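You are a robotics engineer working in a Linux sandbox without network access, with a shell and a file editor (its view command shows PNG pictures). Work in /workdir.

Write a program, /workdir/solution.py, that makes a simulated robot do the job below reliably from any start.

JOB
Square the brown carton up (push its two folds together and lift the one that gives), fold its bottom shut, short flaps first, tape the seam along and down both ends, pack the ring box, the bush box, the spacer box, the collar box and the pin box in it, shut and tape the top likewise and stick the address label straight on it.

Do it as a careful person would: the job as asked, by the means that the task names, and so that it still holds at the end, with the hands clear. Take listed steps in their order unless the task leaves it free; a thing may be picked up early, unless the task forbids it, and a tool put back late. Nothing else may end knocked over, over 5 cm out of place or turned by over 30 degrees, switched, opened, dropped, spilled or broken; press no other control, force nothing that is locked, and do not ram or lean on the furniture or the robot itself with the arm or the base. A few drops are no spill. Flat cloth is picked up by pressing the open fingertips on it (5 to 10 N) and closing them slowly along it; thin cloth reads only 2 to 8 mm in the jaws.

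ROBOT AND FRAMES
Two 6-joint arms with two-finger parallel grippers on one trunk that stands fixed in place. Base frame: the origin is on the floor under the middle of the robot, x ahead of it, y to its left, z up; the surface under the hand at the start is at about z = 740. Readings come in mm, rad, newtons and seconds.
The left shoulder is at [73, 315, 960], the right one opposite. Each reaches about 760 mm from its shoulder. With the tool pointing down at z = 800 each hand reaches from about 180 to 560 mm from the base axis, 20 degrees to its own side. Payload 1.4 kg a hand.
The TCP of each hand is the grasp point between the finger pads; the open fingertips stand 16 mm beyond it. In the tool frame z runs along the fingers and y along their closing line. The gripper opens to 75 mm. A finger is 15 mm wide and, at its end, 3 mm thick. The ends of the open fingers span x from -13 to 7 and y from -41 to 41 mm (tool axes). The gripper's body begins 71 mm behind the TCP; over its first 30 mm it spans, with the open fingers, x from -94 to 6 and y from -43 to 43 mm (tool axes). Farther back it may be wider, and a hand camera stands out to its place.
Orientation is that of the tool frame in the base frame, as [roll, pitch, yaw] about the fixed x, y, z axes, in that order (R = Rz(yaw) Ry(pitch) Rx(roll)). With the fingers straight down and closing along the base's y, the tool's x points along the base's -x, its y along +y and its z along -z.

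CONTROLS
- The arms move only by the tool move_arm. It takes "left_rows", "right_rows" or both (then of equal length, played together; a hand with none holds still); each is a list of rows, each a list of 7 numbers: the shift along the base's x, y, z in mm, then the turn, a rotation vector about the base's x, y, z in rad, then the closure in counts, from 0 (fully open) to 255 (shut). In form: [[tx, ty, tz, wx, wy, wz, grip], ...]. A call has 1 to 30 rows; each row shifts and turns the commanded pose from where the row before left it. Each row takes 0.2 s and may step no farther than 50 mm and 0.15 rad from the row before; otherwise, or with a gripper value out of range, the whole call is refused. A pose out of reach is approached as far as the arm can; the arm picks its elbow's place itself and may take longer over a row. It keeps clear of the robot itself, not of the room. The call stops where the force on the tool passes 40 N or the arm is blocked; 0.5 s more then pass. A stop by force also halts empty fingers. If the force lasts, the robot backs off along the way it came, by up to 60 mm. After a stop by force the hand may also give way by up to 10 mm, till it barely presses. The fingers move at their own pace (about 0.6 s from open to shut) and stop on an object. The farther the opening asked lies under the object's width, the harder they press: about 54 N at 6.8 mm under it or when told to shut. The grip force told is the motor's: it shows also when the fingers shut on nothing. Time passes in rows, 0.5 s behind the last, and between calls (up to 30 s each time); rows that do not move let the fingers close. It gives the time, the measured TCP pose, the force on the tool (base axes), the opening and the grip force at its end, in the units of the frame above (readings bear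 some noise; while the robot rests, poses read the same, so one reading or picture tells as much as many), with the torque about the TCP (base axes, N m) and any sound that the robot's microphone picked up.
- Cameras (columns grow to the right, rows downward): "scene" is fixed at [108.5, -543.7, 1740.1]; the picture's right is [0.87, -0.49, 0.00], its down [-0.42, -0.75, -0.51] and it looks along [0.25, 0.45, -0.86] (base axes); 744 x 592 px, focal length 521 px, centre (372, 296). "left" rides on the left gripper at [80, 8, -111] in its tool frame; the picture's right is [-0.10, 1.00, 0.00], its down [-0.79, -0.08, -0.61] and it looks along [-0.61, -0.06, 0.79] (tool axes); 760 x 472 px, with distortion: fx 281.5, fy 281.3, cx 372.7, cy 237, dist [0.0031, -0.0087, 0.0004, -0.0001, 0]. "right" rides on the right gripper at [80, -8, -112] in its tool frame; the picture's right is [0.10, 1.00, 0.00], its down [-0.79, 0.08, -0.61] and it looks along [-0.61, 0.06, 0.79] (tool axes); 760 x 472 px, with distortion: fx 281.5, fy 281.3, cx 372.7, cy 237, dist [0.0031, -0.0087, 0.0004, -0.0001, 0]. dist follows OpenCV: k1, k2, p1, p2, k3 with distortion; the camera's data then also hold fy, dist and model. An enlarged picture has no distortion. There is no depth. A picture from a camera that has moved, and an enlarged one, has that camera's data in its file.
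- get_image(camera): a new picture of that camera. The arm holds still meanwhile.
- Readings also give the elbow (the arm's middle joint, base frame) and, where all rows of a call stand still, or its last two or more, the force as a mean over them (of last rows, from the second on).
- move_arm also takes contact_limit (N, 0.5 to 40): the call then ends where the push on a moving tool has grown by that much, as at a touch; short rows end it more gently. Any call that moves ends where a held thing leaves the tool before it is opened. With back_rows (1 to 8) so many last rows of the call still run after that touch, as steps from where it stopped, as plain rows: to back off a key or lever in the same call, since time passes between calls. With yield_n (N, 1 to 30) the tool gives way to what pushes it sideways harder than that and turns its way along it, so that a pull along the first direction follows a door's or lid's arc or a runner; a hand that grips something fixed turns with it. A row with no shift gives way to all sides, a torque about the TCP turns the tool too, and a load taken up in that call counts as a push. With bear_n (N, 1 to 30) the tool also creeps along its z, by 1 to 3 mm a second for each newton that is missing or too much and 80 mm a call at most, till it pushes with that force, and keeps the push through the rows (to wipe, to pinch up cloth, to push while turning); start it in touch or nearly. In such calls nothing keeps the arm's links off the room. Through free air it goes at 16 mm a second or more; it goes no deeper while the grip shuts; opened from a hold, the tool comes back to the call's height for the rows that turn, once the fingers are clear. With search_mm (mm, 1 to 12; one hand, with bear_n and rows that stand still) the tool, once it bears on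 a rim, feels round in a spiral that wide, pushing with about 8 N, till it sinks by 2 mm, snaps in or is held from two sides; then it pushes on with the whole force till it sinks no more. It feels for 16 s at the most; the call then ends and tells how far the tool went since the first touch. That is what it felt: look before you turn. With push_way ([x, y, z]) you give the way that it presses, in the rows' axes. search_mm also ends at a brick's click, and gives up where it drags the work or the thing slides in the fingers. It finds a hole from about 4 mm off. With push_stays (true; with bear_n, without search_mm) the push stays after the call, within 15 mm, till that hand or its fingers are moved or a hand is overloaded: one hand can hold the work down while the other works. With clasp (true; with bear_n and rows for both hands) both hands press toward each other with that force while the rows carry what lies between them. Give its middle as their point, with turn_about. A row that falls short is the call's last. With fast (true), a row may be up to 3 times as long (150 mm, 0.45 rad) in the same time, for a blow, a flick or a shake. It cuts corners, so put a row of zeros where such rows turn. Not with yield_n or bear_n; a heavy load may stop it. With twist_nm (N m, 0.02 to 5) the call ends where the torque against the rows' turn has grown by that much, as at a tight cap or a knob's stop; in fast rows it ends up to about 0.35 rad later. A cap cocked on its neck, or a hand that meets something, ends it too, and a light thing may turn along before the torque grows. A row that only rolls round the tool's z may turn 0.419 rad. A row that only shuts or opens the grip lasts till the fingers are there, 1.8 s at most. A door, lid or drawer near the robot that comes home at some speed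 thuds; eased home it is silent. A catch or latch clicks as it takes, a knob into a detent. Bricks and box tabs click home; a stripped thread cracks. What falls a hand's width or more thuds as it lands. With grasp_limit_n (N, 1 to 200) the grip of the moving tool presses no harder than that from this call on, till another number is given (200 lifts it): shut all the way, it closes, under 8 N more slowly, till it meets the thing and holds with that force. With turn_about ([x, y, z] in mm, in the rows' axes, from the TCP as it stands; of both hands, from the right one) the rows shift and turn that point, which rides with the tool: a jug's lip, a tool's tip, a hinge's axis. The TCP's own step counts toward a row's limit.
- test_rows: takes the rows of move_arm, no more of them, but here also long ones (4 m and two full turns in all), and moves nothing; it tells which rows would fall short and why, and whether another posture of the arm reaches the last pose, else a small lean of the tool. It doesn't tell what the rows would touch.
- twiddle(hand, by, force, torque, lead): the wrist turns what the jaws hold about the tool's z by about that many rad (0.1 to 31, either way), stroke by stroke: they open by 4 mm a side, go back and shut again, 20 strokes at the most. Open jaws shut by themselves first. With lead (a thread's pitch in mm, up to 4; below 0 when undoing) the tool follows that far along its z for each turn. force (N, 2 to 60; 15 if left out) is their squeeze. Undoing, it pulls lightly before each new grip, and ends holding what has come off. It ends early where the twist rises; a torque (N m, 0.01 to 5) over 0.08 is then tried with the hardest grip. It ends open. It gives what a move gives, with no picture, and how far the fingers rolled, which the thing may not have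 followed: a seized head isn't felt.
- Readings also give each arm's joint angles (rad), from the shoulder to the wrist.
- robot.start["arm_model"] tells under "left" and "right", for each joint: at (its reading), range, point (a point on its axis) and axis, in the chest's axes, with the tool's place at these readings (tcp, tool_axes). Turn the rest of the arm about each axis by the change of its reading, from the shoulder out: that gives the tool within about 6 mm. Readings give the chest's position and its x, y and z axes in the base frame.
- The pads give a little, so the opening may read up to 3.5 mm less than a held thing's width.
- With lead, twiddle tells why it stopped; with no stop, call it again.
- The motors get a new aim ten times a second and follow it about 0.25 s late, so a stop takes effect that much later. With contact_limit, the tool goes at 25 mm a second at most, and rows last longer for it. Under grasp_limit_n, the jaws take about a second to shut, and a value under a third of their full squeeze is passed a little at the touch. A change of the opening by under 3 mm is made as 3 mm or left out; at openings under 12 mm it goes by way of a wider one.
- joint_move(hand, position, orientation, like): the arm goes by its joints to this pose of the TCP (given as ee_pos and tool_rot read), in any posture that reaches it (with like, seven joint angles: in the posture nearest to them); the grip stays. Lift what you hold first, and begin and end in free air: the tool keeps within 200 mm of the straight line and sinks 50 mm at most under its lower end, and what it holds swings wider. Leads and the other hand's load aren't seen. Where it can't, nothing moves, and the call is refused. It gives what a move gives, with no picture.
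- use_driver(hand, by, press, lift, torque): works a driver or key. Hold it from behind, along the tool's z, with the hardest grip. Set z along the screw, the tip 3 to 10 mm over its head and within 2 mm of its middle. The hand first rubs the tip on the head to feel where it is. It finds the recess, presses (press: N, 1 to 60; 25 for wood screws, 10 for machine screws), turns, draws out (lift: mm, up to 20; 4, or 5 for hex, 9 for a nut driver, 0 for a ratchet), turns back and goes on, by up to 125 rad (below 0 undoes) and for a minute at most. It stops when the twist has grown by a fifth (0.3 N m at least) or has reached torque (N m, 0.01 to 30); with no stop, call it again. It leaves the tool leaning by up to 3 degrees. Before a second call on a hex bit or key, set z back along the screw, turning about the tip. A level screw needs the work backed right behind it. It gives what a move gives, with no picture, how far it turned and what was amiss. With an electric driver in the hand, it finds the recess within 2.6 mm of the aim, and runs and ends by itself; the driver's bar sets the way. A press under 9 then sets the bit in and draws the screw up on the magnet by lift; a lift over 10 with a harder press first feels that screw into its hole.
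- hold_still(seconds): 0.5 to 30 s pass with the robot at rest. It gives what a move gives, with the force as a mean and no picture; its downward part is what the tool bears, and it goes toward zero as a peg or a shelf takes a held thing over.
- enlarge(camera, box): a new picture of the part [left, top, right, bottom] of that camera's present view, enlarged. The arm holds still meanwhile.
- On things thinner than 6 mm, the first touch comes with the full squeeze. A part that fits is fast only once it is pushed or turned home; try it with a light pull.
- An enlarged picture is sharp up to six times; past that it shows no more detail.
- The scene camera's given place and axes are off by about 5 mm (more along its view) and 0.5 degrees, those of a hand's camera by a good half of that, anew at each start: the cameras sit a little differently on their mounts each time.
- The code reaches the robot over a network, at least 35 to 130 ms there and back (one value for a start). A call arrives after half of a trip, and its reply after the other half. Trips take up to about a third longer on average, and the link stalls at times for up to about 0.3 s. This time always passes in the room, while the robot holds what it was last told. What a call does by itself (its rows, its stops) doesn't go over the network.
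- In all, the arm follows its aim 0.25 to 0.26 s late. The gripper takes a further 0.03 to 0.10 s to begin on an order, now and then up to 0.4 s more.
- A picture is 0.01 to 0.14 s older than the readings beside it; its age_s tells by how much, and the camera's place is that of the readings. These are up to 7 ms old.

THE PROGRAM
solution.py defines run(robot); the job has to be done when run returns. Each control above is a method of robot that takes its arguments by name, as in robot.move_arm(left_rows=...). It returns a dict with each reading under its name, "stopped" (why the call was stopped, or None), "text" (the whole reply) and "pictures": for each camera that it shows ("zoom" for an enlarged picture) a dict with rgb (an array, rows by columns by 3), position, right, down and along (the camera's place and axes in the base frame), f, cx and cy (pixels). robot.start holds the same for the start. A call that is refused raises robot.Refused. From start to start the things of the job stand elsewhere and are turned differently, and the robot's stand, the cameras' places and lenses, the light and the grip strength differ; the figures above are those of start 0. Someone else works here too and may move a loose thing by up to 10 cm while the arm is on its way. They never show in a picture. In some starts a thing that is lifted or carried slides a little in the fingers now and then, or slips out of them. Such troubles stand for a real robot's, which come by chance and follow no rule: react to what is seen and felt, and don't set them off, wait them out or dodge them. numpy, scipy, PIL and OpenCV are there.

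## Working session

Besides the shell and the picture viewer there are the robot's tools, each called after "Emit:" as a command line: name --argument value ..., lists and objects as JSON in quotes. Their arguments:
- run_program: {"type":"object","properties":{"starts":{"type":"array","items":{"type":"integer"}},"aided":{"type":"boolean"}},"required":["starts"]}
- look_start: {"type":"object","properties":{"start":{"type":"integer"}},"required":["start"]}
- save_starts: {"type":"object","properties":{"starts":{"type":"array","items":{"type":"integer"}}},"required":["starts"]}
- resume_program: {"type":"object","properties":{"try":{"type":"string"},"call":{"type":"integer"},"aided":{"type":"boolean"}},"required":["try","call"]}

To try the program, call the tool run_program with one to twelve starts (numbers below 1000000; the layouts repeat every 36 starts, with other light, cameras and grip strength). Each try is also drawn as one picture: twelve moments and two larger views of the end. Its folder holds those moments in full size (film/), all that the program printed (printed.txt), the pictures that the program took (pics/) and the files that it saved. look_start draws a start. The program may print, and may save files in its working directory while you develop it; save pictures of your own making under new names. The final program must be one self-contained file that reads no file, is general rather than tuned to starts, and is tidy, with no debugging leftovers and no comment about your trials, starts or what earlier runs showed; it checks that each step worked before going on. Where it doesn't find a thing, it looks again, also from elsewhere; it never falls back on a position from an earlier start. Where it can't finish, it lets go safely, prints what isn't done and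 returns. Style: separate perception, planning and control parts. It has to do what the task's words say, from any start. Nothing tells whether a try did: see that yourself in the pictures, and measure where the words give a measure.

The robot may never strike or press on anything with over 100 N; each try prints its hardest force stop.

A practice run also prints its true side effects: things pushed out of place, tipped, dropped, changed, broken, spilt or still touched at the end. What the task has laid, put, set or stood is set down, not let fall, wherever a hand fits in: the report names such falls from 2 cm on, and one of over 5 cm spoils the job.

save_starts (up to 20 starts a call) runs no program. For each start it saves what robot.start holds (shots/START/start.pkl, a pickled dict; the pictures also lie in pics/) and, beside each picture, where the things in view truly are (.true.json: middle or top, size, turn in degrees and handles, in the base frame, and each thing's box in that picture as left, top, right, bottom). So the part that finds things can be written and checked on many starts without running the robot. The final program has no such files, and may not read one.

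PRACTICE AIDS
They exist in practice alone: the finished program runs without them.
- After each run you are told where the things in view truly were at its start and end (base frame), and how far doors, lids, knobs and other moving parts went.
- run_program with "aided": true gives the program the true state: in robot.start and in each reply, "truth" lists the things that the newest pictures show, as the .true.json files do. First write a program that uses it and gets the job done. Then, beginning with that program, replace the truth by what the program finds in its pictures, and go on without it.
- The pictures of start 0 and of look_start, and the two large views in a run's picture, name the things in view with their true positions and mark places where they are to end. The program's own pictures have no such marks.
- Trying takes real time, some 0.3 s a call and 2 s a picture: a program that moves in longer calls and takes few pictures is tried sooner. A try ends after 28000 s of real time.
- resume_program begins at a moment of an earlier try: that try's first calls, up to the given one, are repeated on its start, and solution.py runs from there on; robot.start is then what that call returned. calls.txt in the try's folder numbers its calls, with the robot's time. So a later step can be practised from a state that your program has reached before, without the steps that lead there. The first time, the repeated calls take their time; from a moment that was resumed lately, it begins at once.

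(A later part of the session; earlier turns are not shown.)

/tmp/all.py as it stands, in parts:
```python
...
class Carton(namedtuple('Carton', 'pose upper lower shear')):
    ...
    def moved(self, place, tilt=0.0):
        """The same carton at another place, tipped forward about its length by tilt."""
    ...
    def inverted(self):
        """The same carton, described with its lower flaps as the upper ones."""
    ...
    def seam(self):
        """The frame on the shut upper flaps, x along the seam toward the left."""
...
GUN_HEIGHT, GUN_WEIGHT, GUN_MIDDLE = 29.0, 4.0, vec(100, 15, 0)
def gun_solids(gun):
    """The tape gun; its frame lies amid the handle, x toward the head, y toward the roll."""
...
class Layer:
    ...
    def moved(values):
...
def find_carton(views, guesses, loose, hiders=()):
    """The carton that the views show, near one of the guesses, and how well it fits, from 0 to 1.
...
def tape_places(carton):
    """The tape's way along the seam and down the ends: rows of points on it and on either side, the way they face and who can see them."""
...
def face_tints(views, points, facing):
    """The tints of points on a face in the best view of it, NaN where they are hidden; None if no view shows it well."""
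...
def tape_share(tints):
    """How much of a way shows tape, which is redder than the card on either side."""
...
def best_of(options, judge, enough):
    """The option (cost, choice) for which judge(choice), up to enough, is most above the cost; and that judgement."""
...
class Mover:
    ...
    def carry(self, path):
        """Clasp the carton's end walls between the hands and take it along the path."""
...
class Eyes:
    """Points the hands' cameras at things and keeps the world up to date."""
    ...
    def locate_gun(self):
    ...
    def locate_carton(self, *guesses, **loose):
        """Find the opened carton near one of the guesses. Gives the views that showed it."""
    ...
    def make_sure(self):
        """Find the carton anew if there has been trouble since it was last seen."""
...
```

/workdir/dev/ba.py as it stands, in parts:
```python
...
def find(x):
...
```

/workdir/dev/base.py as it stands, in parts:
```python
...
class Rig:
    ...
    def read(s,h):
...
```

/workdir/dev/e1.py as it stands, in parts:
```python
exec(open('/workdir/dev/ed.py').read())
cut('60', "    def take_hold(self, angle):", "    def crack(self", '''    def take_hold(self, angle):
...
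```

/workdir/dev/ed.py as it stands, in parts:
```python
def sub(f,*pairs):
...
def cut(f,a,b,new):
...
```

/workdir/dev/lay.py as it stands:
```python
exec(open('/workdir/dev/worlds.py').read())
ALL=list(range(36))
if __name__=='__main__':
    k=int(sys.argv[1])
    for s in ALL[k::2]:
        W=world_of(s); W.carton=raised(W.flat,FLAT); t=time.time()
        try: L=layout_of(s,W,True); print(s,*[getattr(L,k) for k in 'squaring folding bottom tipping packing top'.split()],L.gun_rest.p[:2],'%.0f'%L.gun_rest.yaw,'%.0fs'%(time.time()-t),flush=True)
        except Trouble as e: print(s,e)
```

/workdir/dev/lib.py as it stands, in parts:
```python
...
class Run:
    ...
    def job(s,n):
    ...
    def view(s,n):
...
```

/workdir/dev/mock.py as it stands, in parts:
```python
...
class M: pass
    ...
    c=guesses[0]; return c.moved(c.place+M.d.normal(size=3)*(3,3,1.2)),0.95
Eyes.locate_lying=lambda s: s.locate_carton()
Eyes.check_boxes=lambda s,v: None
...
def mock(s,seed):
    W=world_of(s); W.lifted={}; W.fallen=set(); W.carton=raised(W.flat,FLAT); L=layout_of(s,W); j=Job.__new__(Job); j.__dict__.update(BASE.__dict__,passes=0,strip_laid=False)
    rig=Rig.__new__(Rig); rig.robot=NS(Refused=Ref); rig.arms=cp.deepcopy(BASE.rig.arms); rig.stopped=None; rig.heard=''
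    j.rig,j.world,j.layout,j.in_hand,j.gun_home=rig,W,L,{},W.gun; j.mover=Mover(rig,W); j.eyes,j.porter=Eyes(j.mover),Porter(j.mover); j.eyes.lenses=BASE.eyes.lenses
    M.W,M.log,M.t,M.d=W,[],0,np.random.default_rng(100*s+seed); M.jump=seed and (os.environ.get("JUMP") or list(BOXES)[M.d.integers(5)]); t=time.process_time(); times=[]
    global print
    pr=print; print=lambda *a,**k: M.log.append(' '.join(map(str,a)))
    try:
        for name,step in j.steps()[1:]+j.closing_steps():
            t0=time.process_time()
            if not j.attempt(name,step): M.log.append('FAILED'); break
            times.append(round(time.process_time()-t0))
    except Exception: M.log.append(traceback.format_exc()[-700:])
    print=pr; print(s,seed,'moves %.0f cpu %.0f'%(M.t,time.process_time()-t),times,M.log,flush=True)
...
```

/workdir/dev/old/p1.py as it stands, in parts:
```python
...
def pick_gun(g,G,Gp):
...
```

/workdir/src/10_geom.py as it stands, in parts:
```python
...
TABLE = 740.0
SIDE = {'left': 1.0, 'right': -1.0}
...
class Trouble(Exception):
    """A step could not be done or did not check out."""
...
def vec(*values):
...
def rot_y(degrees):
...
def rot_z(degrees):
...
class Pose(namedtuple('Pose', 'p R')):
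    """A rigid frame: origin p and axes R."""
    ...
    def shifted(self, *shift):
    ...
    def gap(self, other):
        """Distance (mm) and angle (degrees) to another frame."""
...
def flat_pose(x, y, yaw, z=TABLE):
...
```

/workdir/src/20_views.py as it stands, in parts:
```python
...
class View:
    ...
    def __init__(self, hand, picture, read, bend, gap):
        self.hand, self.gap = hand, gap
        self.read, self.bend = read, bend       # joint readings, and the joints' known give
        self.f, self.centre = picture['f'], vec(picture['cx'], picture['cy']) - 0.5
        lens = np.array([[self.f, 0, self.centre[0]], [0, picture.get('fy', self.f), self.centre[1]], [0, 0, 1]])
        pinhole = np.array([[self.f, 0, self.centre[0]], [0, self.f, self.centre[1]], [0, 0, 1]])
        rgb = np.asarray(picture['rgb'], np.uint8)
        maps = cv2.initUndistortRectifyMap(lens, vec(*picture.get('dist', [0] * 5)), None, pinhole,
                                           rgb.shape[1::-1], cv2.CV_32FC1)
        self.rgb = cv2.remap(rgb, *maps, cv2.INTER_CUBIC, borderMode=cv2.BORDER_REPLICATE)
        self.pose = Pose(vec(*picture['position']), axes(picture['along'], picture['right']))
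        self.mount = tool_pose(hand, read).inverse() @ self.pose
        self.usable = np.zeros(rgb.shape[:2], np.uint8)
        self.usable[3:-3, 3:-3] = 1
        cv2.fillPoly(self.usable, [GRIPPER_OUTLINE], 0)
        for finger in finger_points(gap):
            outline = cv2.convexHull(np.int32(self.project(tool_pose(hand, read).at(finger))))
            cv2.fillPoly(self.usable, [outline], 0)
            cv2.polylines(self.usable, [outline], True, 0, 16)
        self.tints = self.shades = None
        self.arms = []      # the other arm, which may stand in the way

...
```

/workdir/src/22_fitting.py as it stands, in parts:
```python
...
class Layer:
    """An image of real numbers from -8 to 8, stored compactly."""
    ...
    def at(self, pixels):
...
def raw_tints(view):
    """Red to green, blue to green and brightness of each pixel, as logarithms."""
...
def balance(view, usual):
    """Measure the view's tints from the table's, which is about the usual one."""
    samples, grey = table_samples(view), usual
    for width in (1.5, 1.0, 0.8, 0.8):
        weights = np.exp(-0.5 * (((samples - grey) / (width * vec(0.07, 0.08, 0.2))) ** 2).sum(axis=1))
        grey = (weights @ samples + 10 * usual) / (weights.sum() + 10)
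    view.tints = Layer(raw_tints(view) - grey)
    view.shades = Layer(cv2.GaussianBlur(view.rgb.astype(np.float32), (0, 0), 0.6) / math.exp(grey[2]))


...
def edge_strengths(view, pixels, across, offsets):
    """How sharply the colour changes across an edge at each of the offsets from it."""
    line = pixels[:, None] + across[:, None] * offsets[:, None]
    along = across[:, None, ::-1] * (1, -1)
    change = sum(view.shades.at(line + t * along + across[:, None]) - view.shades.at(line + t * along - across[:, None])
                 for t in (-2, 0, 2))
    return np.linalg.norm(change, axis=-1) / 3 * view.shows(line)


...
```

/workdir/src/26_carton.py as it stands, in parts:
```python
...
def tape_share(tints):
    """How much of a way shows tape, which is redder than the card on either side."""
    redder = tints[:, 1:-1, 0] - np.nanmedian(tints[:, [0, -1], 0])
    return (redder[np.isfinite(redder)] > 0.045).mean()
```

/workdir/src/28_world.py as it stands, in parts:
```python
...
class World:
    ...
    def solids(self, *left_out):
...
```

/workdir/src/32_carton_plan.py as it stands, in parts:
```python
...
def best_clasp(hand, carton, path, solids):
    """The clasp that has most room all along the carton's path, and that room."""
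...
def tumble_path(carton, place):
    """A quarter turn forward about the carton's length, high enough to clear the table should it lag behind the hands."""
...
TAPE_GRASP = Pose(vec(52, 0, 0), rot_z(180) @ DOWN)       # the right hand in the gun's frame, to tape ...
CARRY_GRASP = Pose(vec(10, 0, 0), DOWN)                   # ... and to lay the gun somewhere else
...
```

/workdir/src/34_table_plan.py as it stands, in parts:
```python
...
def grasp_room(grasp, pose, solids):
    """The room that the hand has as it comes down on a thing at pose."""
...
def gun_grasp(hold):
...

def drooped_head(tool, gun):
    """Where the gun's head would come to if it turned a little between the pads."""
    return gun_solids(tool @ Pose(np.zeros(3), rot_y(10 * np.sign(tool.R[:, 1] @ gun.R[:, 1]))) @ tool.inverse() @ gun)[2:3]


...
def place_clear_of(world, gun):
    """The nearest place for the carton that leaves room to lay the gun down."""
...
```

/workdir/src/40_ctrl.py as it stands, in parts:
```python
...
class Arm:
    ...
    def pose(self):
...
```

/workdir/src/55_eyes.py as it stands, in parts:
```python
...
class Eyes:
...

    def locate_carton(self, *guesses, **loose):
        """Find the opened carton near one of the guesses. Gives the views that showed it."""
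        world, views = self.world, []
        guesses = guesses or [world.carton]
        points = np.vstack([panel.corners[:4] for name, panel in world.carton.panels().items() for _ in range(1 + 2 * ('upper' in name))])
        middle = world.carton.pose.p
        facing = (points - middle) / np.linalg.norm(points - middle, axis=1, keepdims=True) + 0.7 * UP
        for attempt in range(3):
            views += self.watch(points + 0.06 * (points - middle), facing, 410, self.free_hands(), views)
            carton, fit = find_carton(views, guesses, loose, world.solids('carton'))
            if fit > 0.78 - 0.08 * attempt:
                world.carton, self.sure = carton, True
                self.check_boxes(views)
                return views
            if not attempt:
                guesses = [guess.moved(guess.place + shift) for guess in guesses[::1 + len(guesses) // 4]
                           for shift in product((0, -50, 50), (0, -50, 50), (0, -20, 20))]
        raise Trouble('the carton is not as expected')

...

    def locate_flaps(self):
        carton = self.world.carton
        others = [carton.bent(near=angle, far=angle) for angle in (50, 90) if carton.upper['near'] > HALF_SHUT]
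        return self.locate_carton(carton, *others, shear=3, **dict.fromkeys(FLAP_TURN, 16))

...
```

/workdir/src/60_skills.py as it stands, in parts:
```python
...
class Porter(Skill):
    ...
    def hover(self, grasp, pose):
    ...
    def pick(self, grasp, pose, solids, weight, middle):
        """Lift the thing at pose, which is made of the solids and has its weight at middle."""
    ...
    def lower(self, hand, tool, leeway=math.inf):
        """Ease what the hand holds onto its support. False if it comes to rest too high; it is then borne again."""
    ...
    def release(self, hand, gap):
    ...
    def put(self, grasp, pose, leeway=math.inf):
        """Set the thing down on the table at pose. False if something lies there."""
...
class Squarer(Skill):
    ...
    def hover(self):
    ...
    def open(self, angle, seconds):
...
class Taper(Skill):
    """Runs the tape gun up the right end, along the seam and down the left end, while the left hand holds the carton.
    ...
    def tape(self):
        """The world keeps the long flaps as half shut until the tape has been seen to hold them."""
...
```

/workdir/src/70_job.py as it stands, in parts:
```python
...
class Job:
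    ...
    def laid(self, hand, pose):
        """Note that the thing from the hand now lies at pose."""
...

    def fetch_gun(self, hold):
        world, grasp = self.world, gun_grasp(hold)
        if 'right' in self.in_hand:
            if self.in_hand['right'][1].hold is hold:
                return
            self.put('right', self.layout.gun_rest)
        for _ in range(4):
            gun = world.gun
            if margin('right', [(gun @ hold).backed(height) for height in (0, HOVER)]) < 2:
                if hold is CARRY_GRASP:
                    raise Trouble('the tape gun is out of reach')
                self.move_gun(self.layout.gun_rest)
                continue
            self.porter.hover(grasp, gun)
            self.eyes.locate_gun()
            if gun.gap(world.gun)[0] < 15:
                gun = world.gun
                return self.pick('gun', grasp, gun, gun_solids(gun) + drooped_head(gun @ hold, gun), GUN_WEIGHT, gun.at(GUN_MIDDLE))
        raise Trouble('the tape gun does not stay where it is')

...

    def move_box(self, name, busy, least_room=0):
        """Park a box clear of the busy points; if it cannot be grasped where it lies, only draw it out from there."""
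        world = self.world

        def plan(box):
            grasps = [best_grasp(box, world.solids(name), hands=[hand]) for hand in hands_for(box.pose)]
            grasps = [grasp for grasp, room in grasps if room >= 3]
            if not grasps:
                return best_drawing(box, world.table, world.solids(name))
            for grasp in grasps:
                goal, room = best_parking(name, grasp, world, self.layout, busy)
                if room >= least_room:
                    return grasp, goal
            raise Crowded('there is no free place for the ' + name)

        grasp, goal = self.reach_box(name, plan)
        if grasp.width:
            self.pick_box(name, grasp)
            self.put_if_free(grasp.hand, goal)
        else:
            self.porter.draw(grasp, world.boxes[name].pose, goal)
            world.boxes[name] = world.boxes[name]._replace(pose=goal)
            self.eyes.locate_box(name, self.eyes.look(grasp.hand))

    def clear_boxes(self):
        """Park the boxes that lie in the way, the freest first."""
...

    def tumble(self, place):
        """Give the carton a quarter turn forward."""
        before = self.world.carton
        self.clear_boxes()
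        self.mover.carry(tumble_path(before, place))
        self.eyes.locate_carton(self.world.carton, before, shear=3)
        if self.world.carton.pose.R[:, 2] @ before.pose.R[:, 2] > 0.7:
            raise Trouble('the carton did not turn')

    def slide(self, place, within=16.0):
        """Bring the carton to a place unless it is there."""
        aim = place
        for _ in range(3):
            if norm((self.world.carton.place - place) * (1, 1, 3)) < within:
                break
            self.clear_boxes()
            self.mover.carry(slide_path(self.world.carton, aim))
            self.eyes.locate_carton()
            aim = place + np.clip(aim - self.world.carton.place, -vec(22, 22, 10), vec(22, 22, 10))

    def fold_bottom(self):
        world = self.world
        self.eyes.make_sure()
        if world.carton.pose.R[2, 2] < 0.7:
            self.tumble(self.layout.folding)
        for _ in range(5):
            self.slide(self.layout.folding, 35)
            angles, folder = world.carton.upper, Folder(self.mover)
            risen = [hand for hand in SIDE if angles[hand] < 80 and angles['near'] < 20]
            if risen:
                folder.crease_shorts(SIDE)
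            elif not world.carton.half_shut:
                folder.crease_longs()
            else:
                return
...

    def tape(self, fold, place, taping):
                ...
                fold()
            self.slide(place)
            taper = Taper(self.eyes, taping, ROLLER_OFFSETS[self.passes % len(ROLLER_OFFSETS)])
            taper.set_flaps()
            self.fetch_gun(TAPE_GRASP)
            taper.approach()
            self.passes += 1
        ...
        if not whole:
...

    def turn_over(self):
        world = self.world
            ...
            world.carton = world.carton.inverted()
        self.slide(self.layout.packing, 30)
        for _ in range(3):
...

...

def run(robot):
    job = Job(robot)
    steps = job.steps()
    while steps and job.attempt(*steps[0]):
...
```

```bash
cd /workdir; export OMP_NUM_THREADS=1; cat src/28_world.py | sed -n 8,40p; sed -n 172,182p src/22_fitting.py
python3 - <<'E'
exec(open('dev/ed.py').read())
sub('20',"        self.tints = self.shades = None\n","        self.tints = self.light = None      # its colours as against the table's, and the table's brightness\n")
sub('22',"""    view.tints = Layer(raw_tints(view) - grey)
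    view.shades = Layer(cv2.GaussianBlur(view.rgb.astype(np.float32), (0, 0), 0.6) / math.exp(grey[2]))
""",'''    view.tints, view.light = Layer(raw_tints(view) - grey), math.exp(grey[2])


@lru_cache(8)
def shades(view):
    return Layer(cv2.GaussianBlur(view.rgb.astype(np.float32), (0, 0), 0.6) / view.light)
''',"view.shades.at(line + t * along + across[:, None]) - view.shades.at(","shades(view).at(line + t * along + across[:, None]) - shades(view).at(")
sub('26','''    return (redder[np.isfinite(redder)] > 0.045).mean()
''','''    return (redder[np.isfinite(redder)] > 0.045).mean()


def tabs_shown(views, carton):
    """How much the views show tape on the end walls where the carton has it, from 0 to 1."""
    ends = [face_tints(views, points, facing) for points, facing, _ in tape_places(carton)[1:]]
    return sum(tape_share(tints) for tints in ends if tints is not None) / 2
''')
sub('55','''    def locate_carton(self, *guesses, **loose):
        """Find the opened carton near one of the guesses. Gives the views that showed it."""''',
'''    def locate_carton(self, *guesses, tilts=(0,), **loose):
        """Find the opened carton near one of the guesses, tipped by one of the tilts. Gives the views that showed it."""''',
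'''            carton, fit = find_carton(views, guesses, loose, world.solids('carton'))
''','''            finds = [find_carton(views, [guess.moved(guess.place, tilt) for guess in guesses], loose, world.solids('carton'))
                     for tilt in tilts]
            carton, fit = max(finds, key=lambda find: find[1] + 0.3 * (len(finds) > 1 and tabs_shown(views, find[0])))
''',
'''    def locate_flaps(self):''','''    def locate_tumbled(self):
        """Find the carton, taped at one end, on whichever side it has come to rest."""
        self.locate_carton(tilts=(0, 90, 180, 270), shear=3)

    def locate_flaps(self):''')
sub('34','''def drooped_head(tool, gun):''','''def best_gun_grasp(gun, goal, solids):
    """A grasp by which the gun can be taken from where it lies to the goal, and its room."""
    options = [(abs(lean) / 4 + shift / 8 + turn / 60, gun_grasp(CARRY_GRASP.shifted(shift, 0, 0) @ Pose(np.zeros(3), rot_z(turn) @ rot_y(lean))))
               for shift, turn, lean in product((0, 20, 40), (0, 180), (0, 15, -15, 30, -30))]
    return best_of(options, lambda grasp: min(grasp_room(grasp, gun, solids + gun_solids(gun)[1:]), grasp_room(grasp, goal, [])), 5)


def drooped_head(tool, gun):'''.replace('''    options = [(abs(lean) / 4 + shift / 8 + turn / 60, gun_grasp(CARRY_GRASP.shifted(shift, 0, 0) @ Pose(np.zeros(3), rot_z(turn) @ rot_y(lean))))
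''','''    options = [(abs(lean) / 4 + shift / 8 + turn / 60,
                gun_grasp(CARRY_GRASP.shifted(shift, 0, 0) @ Pose(np.zeros(3), rot_z(turn) @ rot_y(lean))))
'''))
cut('70',"    def fetch_gun(self, hold):","    def move_box(self",'''    def pick_gun(self, plan):
        """Pick the gun up by the grasp that plan(gun) gives."""
        world = self.world
        for _ in range(4):
            gun, grasp = world.gun, plan(world.gun)
            self.porter.hover(grasp, gun)
            self.eyes.locate_gun()
            if gun.gap(world.gun)[0] < 15:
                gun = world.gun
                return self.pick('gun', grasp, gun, gun_solids(gun) + drooped_head(gun @ grasp.hold, gun), GUN_WEIGHT, gun.at(GUN_MIDDLE))
        raise Trouble('the tape gun does not stay where it is')

    def move_gun(self, goal):
        def plan(gun):
            grasp, room = best_gun_grasp(gun, goal, self.world.solids('gun'))
            if room < -15:
                raise Trouble('the tape gun cannot be grasped where it lies')
            return grasp

        if 'right' in self.in_hand and self.in_hand['right'][1].hold is TAPE_GRASP:
            self.put('right', self.layout.gun_rest)
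        if 'right' not in self.in_hand:
            self.pick_gun(plan)
        self.put('right', goal)

    def free_gun(self):
        """Bring the gun back to its rest if it has come to lie where it cannot be taken up to tape."""
        world, rest = self.world, self.layout.gun_rest
        if max(world.gun.gap(rest)) > 15 and grasp_room(gun_grasp(TAPE_GRASP), world.gun, world.solids('gun')) < 5:
            if best_gun_grasp(world.gun, rest, world.solids('gun'))[1] < 5:
                self.slide(place_clear_of(world, world.gun), 10)
            self.move_gun(rest)

''')
cut('70',"    def tumble(self, place):","    def slide(self",'''    def tumble(self, start, place):
        """Give the carton a quarter turn forward to the place; from start if the hands lack the room where it is."""
        world = self.world
        self.clear_boxes()
        if min(best_clasp(hand, world.carton, tumble_path(world.carton, place), world.solids('carton'))[1] for hand in SIDE) < 3:
            self.slide(start, 12)
        self.mover.carry(tumble_path(world.carton, place))

''')
sub('70','''            self.tumble(self.layout.folding)
''','''            lying = world.carton
            self.tumble(self.layout.squaring, self.layout.folding)
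            self.eyes.locate_carton(world.carton, lying, shear=3)
            if world.carton.pose.R[2, 2] < 0.7:
                raise Trouble('the carton did not turn')
''','''                fold()
            self.slide(place)
''','''                fold()
            self.free_gun()
            self.slide(place)
''',"            self.fetch_gun(TAPE_GRASP)\n","            self.pick_gun(lambda _: gun_grasp(TAPE_GRASP))\n")
cut('70',"    def turn_over(self):","        self.slide(self.layout.packing, 30)",'''    def stand_on_bottom(self):
        """Tumble the carton until its taped end is below."""
        world, layout = self.world, self.layout
        if not self.eyes.sure:
            self.eyes.locate_tumbled()
        for _ in range(5):
            ahead, _, up = world.carton.pose.R[:, 2]
            if up < -0.7:
                world.carton = world.carton.inverted()
                return
            if up > 0.7:
                self.tumble(layout.bottom, layout.tipping)
            elif ahead > 0:
                self.tumble(layout.tipping, layout.packing)
            else:
                self.tumble(layout.squaring, layout.folding)
            self.eyes.locate_tumbled()
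        raise Trouble('the carton does not turn over')

    def turn_over(self):
        world = self.world
        if world.carton.upper['near'] > 60:
            self.stand_on_bottom()
        self.eyes.make_sure()
''')
E
python3 dev/unused.py
cat > dev/tilt.py <<'E'
exec(open('/workdir/dev/lib.py').read())
import sys,time
for run in sys.argv[1:]:
    R=Run(run); ns=sorted(R.meta); seen=set()
    for n in ns:
        if n+1 not in R.meta or R.meta[n][0]!='left' or R.meta[n+1][0]!='right': continue
        c=R.job(n+2).world.carton
        if c is None or c.upper['near']<80 or c.lower['near']>20: continue
        key=int(round(c.pose.R[2,2]))
        if key in seen or key==1: continue
        seen.add(key); V=[R.view(n),R.view(n+1)]; H=R.job(n+2).world.solids('carton'); out=[]; t=time.time()
        for tilt in (0,90,180,270):
            f,fit=find_carton(V,[c.moved(c.place,tilt)],dict(shear=3),H); out.append('%.2f/%.2f'%(fit,tabs_shown(V,f)))
        print(run,n,key,out,'%.1fs'%(time.time()-t),flush=True)
E
(timeout 60 python3 dev/tilt.py 100_start176 100_start179 100_start192 100_start198 100_start178 100_start182 100_start187 100_start199 > /tmp/t1.txt 2>&1 &) ; timeout 100 python3 /tmp/mem.py 1 | tr '\n' ';'; sleep 8; cat /tmp/t1.txt
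```

```text
    """What is known of the things on the table. A thing in a hand or in the carton is no obstacle."""

    def __init__(self):
        self.clutter = [block(ORIGIN, (170, -900, 700), (1000, 900, 880)), block(ORIGIN, (630, -700, 700), (1000, 700, 1030))]
        self.table = self.label = self.gun = self.carton = None
        self.boxes, self.lifted = {}, {}        # on the table, and as they lay before they were taken off it
        self.fallen = set()

    def things(self):
        things = {name: [box] for name, box in self.boxes.items()}
        for name, thing, shape in (('feeder', self.label, feeder_solids), ('gun', self.gun, gun_solids),
                                   ('carton', self.carton, Carton.solids)):
            if thing:
                things[name] = shape(thing)
        return things

    def remove(self, name):
        if name == 'gun':
            self.gun = None
        else:
            self.lifted[name] = self.boxes.pop(name)

    def slots(self):
        return box_slots({**self.lifted, **self.boxes})

    def solids(self, *left_out):
        return STAND + self.clutter + [solid for name, solids in self.things().items() if name not in left_out for solid in solids]

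    def fixtures(self):
        """What is never to be moved."""
        return self.solids('gun', 'carton', *BOXES)


def edge_strengths(view, pixels, across, offsets):
    """How sharply the colour changes across an edge at each of the offsets from it."""
    line = pixels[:, None] + across[:, None] * offsets[:, None]
    along = across[:, None, ::-1] * (1, -1)
    change = sum(view.shades.at(line + t * along + across[:, None]) - view.shades.at(line + t * along - across[:, None])
                 for t in (-2, 0, 2))
    return np.linalg.norm(change, axis=-1) / 3 * view.shows(line)


unused ['run']
undefined []
long []
run 185 116;views 185 154;calibrate 253 199;balance 259 259;flat 291 265;label 291 291;gun 341 265;boxes 341 277;table 341 277;relief 369 301;100_start176 363 0 ['0.94/1.00', '0.38/0.00', '0.86/0.00', '0.62/0.02'] 1.0s
100_start176 378 -1 ['0.95/0.50', '0.56/0.00', '0.91/0.00', '0.63/0.00'] 1.0s
100_start179 339 0 ['0.86/1.00', '0.39/0.00', '0.73/0.00', '0.69/0.00'] 1.0s
100_start179 353 -1 ['0.96/0.50', '0.67/0.00', '0.89/0.00', '0.49/0.00'] 1.1s
100_start192 371 0 ['0.95/1.00', '0.31/0.00', '0.93/0.00', '0.58/0.00'] 1.1s
100_start192 387 -1 ['0.91/0.50', '0.74/0.00', '0.86/0.00', '0.64/0.00'] 1.1s
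100_start198 378 0 ['0.96/1.00', '0.61/0.00', '0.96/0.00', '0.72/0.00'] 1.1s
100_start198 393 -1 ['0.96/0.00', '0.71/0.00', '0.95/0.00', '0.62/0.00'] 1.1s
100_start178 376 0 ['0.96/1.00', '0.55/0.00', '0.88/0.00', '0.60/0.00'] 1.1s
100_start178 391 -1 ['0.96/0.50', '0.71/0.00', '0.87/0.00', '0.57/0.00'] 1.1s
100_start182 453 0 ['0.95/1.00', '0.39/0.00', '0.82/0.00', '0.59/0.00'] 1.1s
100_start182 468 -1 ['0.95/0.00', '0.68/0.00', '0.91/0.00', '0.61/0.00'] 1.1s
100_start187 460 0 ['0.87/1.00', '0.47/0.00', '0.86/0.00', '0.62/0.02'] 1.0s
100_start187 476 -1 ['0.95/0.50', '0.73/0.00', '0.85/0.00', '0.63/0.21'] 1.0s
100_start199 440 0 ['0.95/1.00', '0.58/0.00', '0.92/0.00', '0.72/0.00'] 1.1s
100_start199 455 -1 ['0.94/0.50', '0.66/0.00', '0.91/0.00', '0.55/0.00'] 1.1s
```

```bash
cd /workdir; export OMP_NUM_THREADS=1
python3 - <<'E'
exec(open('dev/ed.py').read())
sub('26','''    """How much the views show tape on the end walls where the carton has it, from 0 to 1."""''','''    """From -1 where the views show the end walls without the tape that the carton has on them, to 1 where they show it."""''',
"sum(tape_share(tints) for tints in ends if tints is not None) / 2","sum(tape_share(tints) - 0.5 for tints in ends if tints is not None)")
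sub('55',"find[1] + 0.3 * (len","find[1] + 0.2 * (len")
sub('70',"def run(robot):\n","def run(robot):\n    cv2.setNumThreads(1)        # each further thread would keep a heap of its own\n")
sub('dev/mock.py',"Eyes.locate_lying=",'''tabs_shown=lambda *a: 0
_lt=Eyes.locate_tumbled
def lt_(s):
    W=s.world; M.n=getattr(M,'n',0)+1; ev=os.environ.get('EV','')
    if M.n==1 and 'over' in ev: W.carton=W.carton.moved(W.carton.place+(40,0,0),90)
    if M.n==2 and 'late' in ev: W.carton=W.carton.moved(W.carton.place+(60,0,0),90)
    if M.n==1 and 'off' in ev: W.carton=W.carton.moved(vec(328,-21,-2))
    M.log.append('T%s'%W.carton.pose.R[::2,2].round()); _lt(s)
Eyes.locate_tumbled=lt_
_tp=Taper.tape
def tp_(s):
    M.k=getattr(M,'k',0)+1
    if M.k==2 and 'gun' in os.environ.get('EV',''):
        j=M.job; j.porter.release('right',54); j.laid('right',flat_pose(*s.world.carton.seam.at(-205,-15,0)[:2],-125,TABLE+GUN_HEIGHT)); M.log.append('gun at %s'%s.world.gun.p.round()); raise Trouble('dropped')
    _tp(s)
Taper.tape=tp_
_bg=best_gun_grasp
def best_gun_grasp(*a):
    g,r=_bg(*a); d=g.hold.gap(CARRY_GRASP)
    if max(d)>1: M.log.append('gungrasp %.0f %.0f room %.0f'%(*d,r))
    return g,r
Eyes.locate_lying=''',"    M.W,M.log,M.t,M.d=","    M.job,M.n,M.k=j,0,0\n    M.W,M.log,M.t,M.d=")
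sub('dev/tilt.py',"find_carton(V,[c.moved(c.place,tilt)]","find_carton(V,[c.moved(c.place+(-60,15,4),tilt)]","'%.2f/%.2f'%(fit,tabs_shown(V,f))","'%.2f'%(fit+0.2*tabs_shown(V,f))")
E
(EV=off,gun timeout 110 python3 dev/mock.py 0 0 8 33 > /tmp/m1.txt 2>&1 &) ; timeout 25 python3 dev/tilt.py 100_start198 100_start182 100_start187 100_start199; EV=over,gun timeout 60 python3 dev/mock.py 0 0 10;  EV=late timeout 60 python3 dev/mock.py 0 0 4; cat /tmp/m1.txt
```

```text
100_start198 378 0 ['1.16', '0.44', '0.76', '0.52'] 1.1s
100_start198 393 -1 ['0.96', '0.62', '0.95', '0.54'] 1.1s
100_start182 453 0 ['1.15', '0.31', '0.62', '0.39'] 1.1s
100_start182 468 -1 ['0.94', '0.69', '0.79', '0.59'] 1.1s
100_start187 460 0 ['1.07', '0.37', '0.52', '0.42'] 1.1s
100_start187 476 -1 ['1.06', '0.49', '0.75', '0.23'] 1.1s
100_start199 440 0 ['1.15', '0.45', '0.72', '0.54'] 1.1s
100_start199 455 -1 ['1.04', '0.56', '0.72', '0.53'] 1.1s
10 0 moves 834 cpu 44 [8, 3, 4, 6, 4, 1, 2, 1, 1, 2, 2, 8, 2, 1, 0] ['put l [326. 466.]', 'put l [256. 256.]', 'put l [550. 130.]', 'T[ 0. -1.]', 'packR', 'gun at [ 569. -243.  769.]', 'tape the top: dropped']
4 0 moves 851 cpu 50 [3, 4, 3, 5, 9, 1, 2, 1, 1, 1, 9, 6, 2, 1, 0] ['put l [340. 452.]', 'draw right lean 10 [ 422. -491.]->[ 452. -491.]', 'T[1. 0.]', 'T[-1. -0.]', 'T[-0.  1.]', 'T[1. 0.]', 'T[ 0. -1.]', 'turn the carton over: the carton does not turn over', 'T[ 0. -1.]', 'packR']
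8 0 moves 859 cpu 62 [22, 4, 4, 5, 5, 1, 2, 2, 1, 2, 2, 7, 2, 4, 0] ['put r [ 396. -410.]', 'put l [214. 452.]', 'T[1. 0.]', 'T[ 0. -1.]', 'packR', 'gun at [ 531. -256.  769.]', 'tape the top: dropped']
33 0 moves 894 cpu 42 [5, 3, 3, 5, 5, 1, 2, 1, 1, 1, 1, 8, 2, 3, 0] ['put l [410. 410.]', 'put l [494. 410.]', 'draw left lean 10 [612. 423.]->[559. 437.]', "REACH left -8.3 in ['mock', 'attempt', 'fold_bottom', 'crease_longs', 'move']", 'T[1. 0.]', 'T[ 0. -1.]', 'packR', 'gun at [ 622. -276.  769.]', 'tape the top: dropped', 'gungrasp 20 15 room -13', 'gungrasp 20 15 room -13']
```

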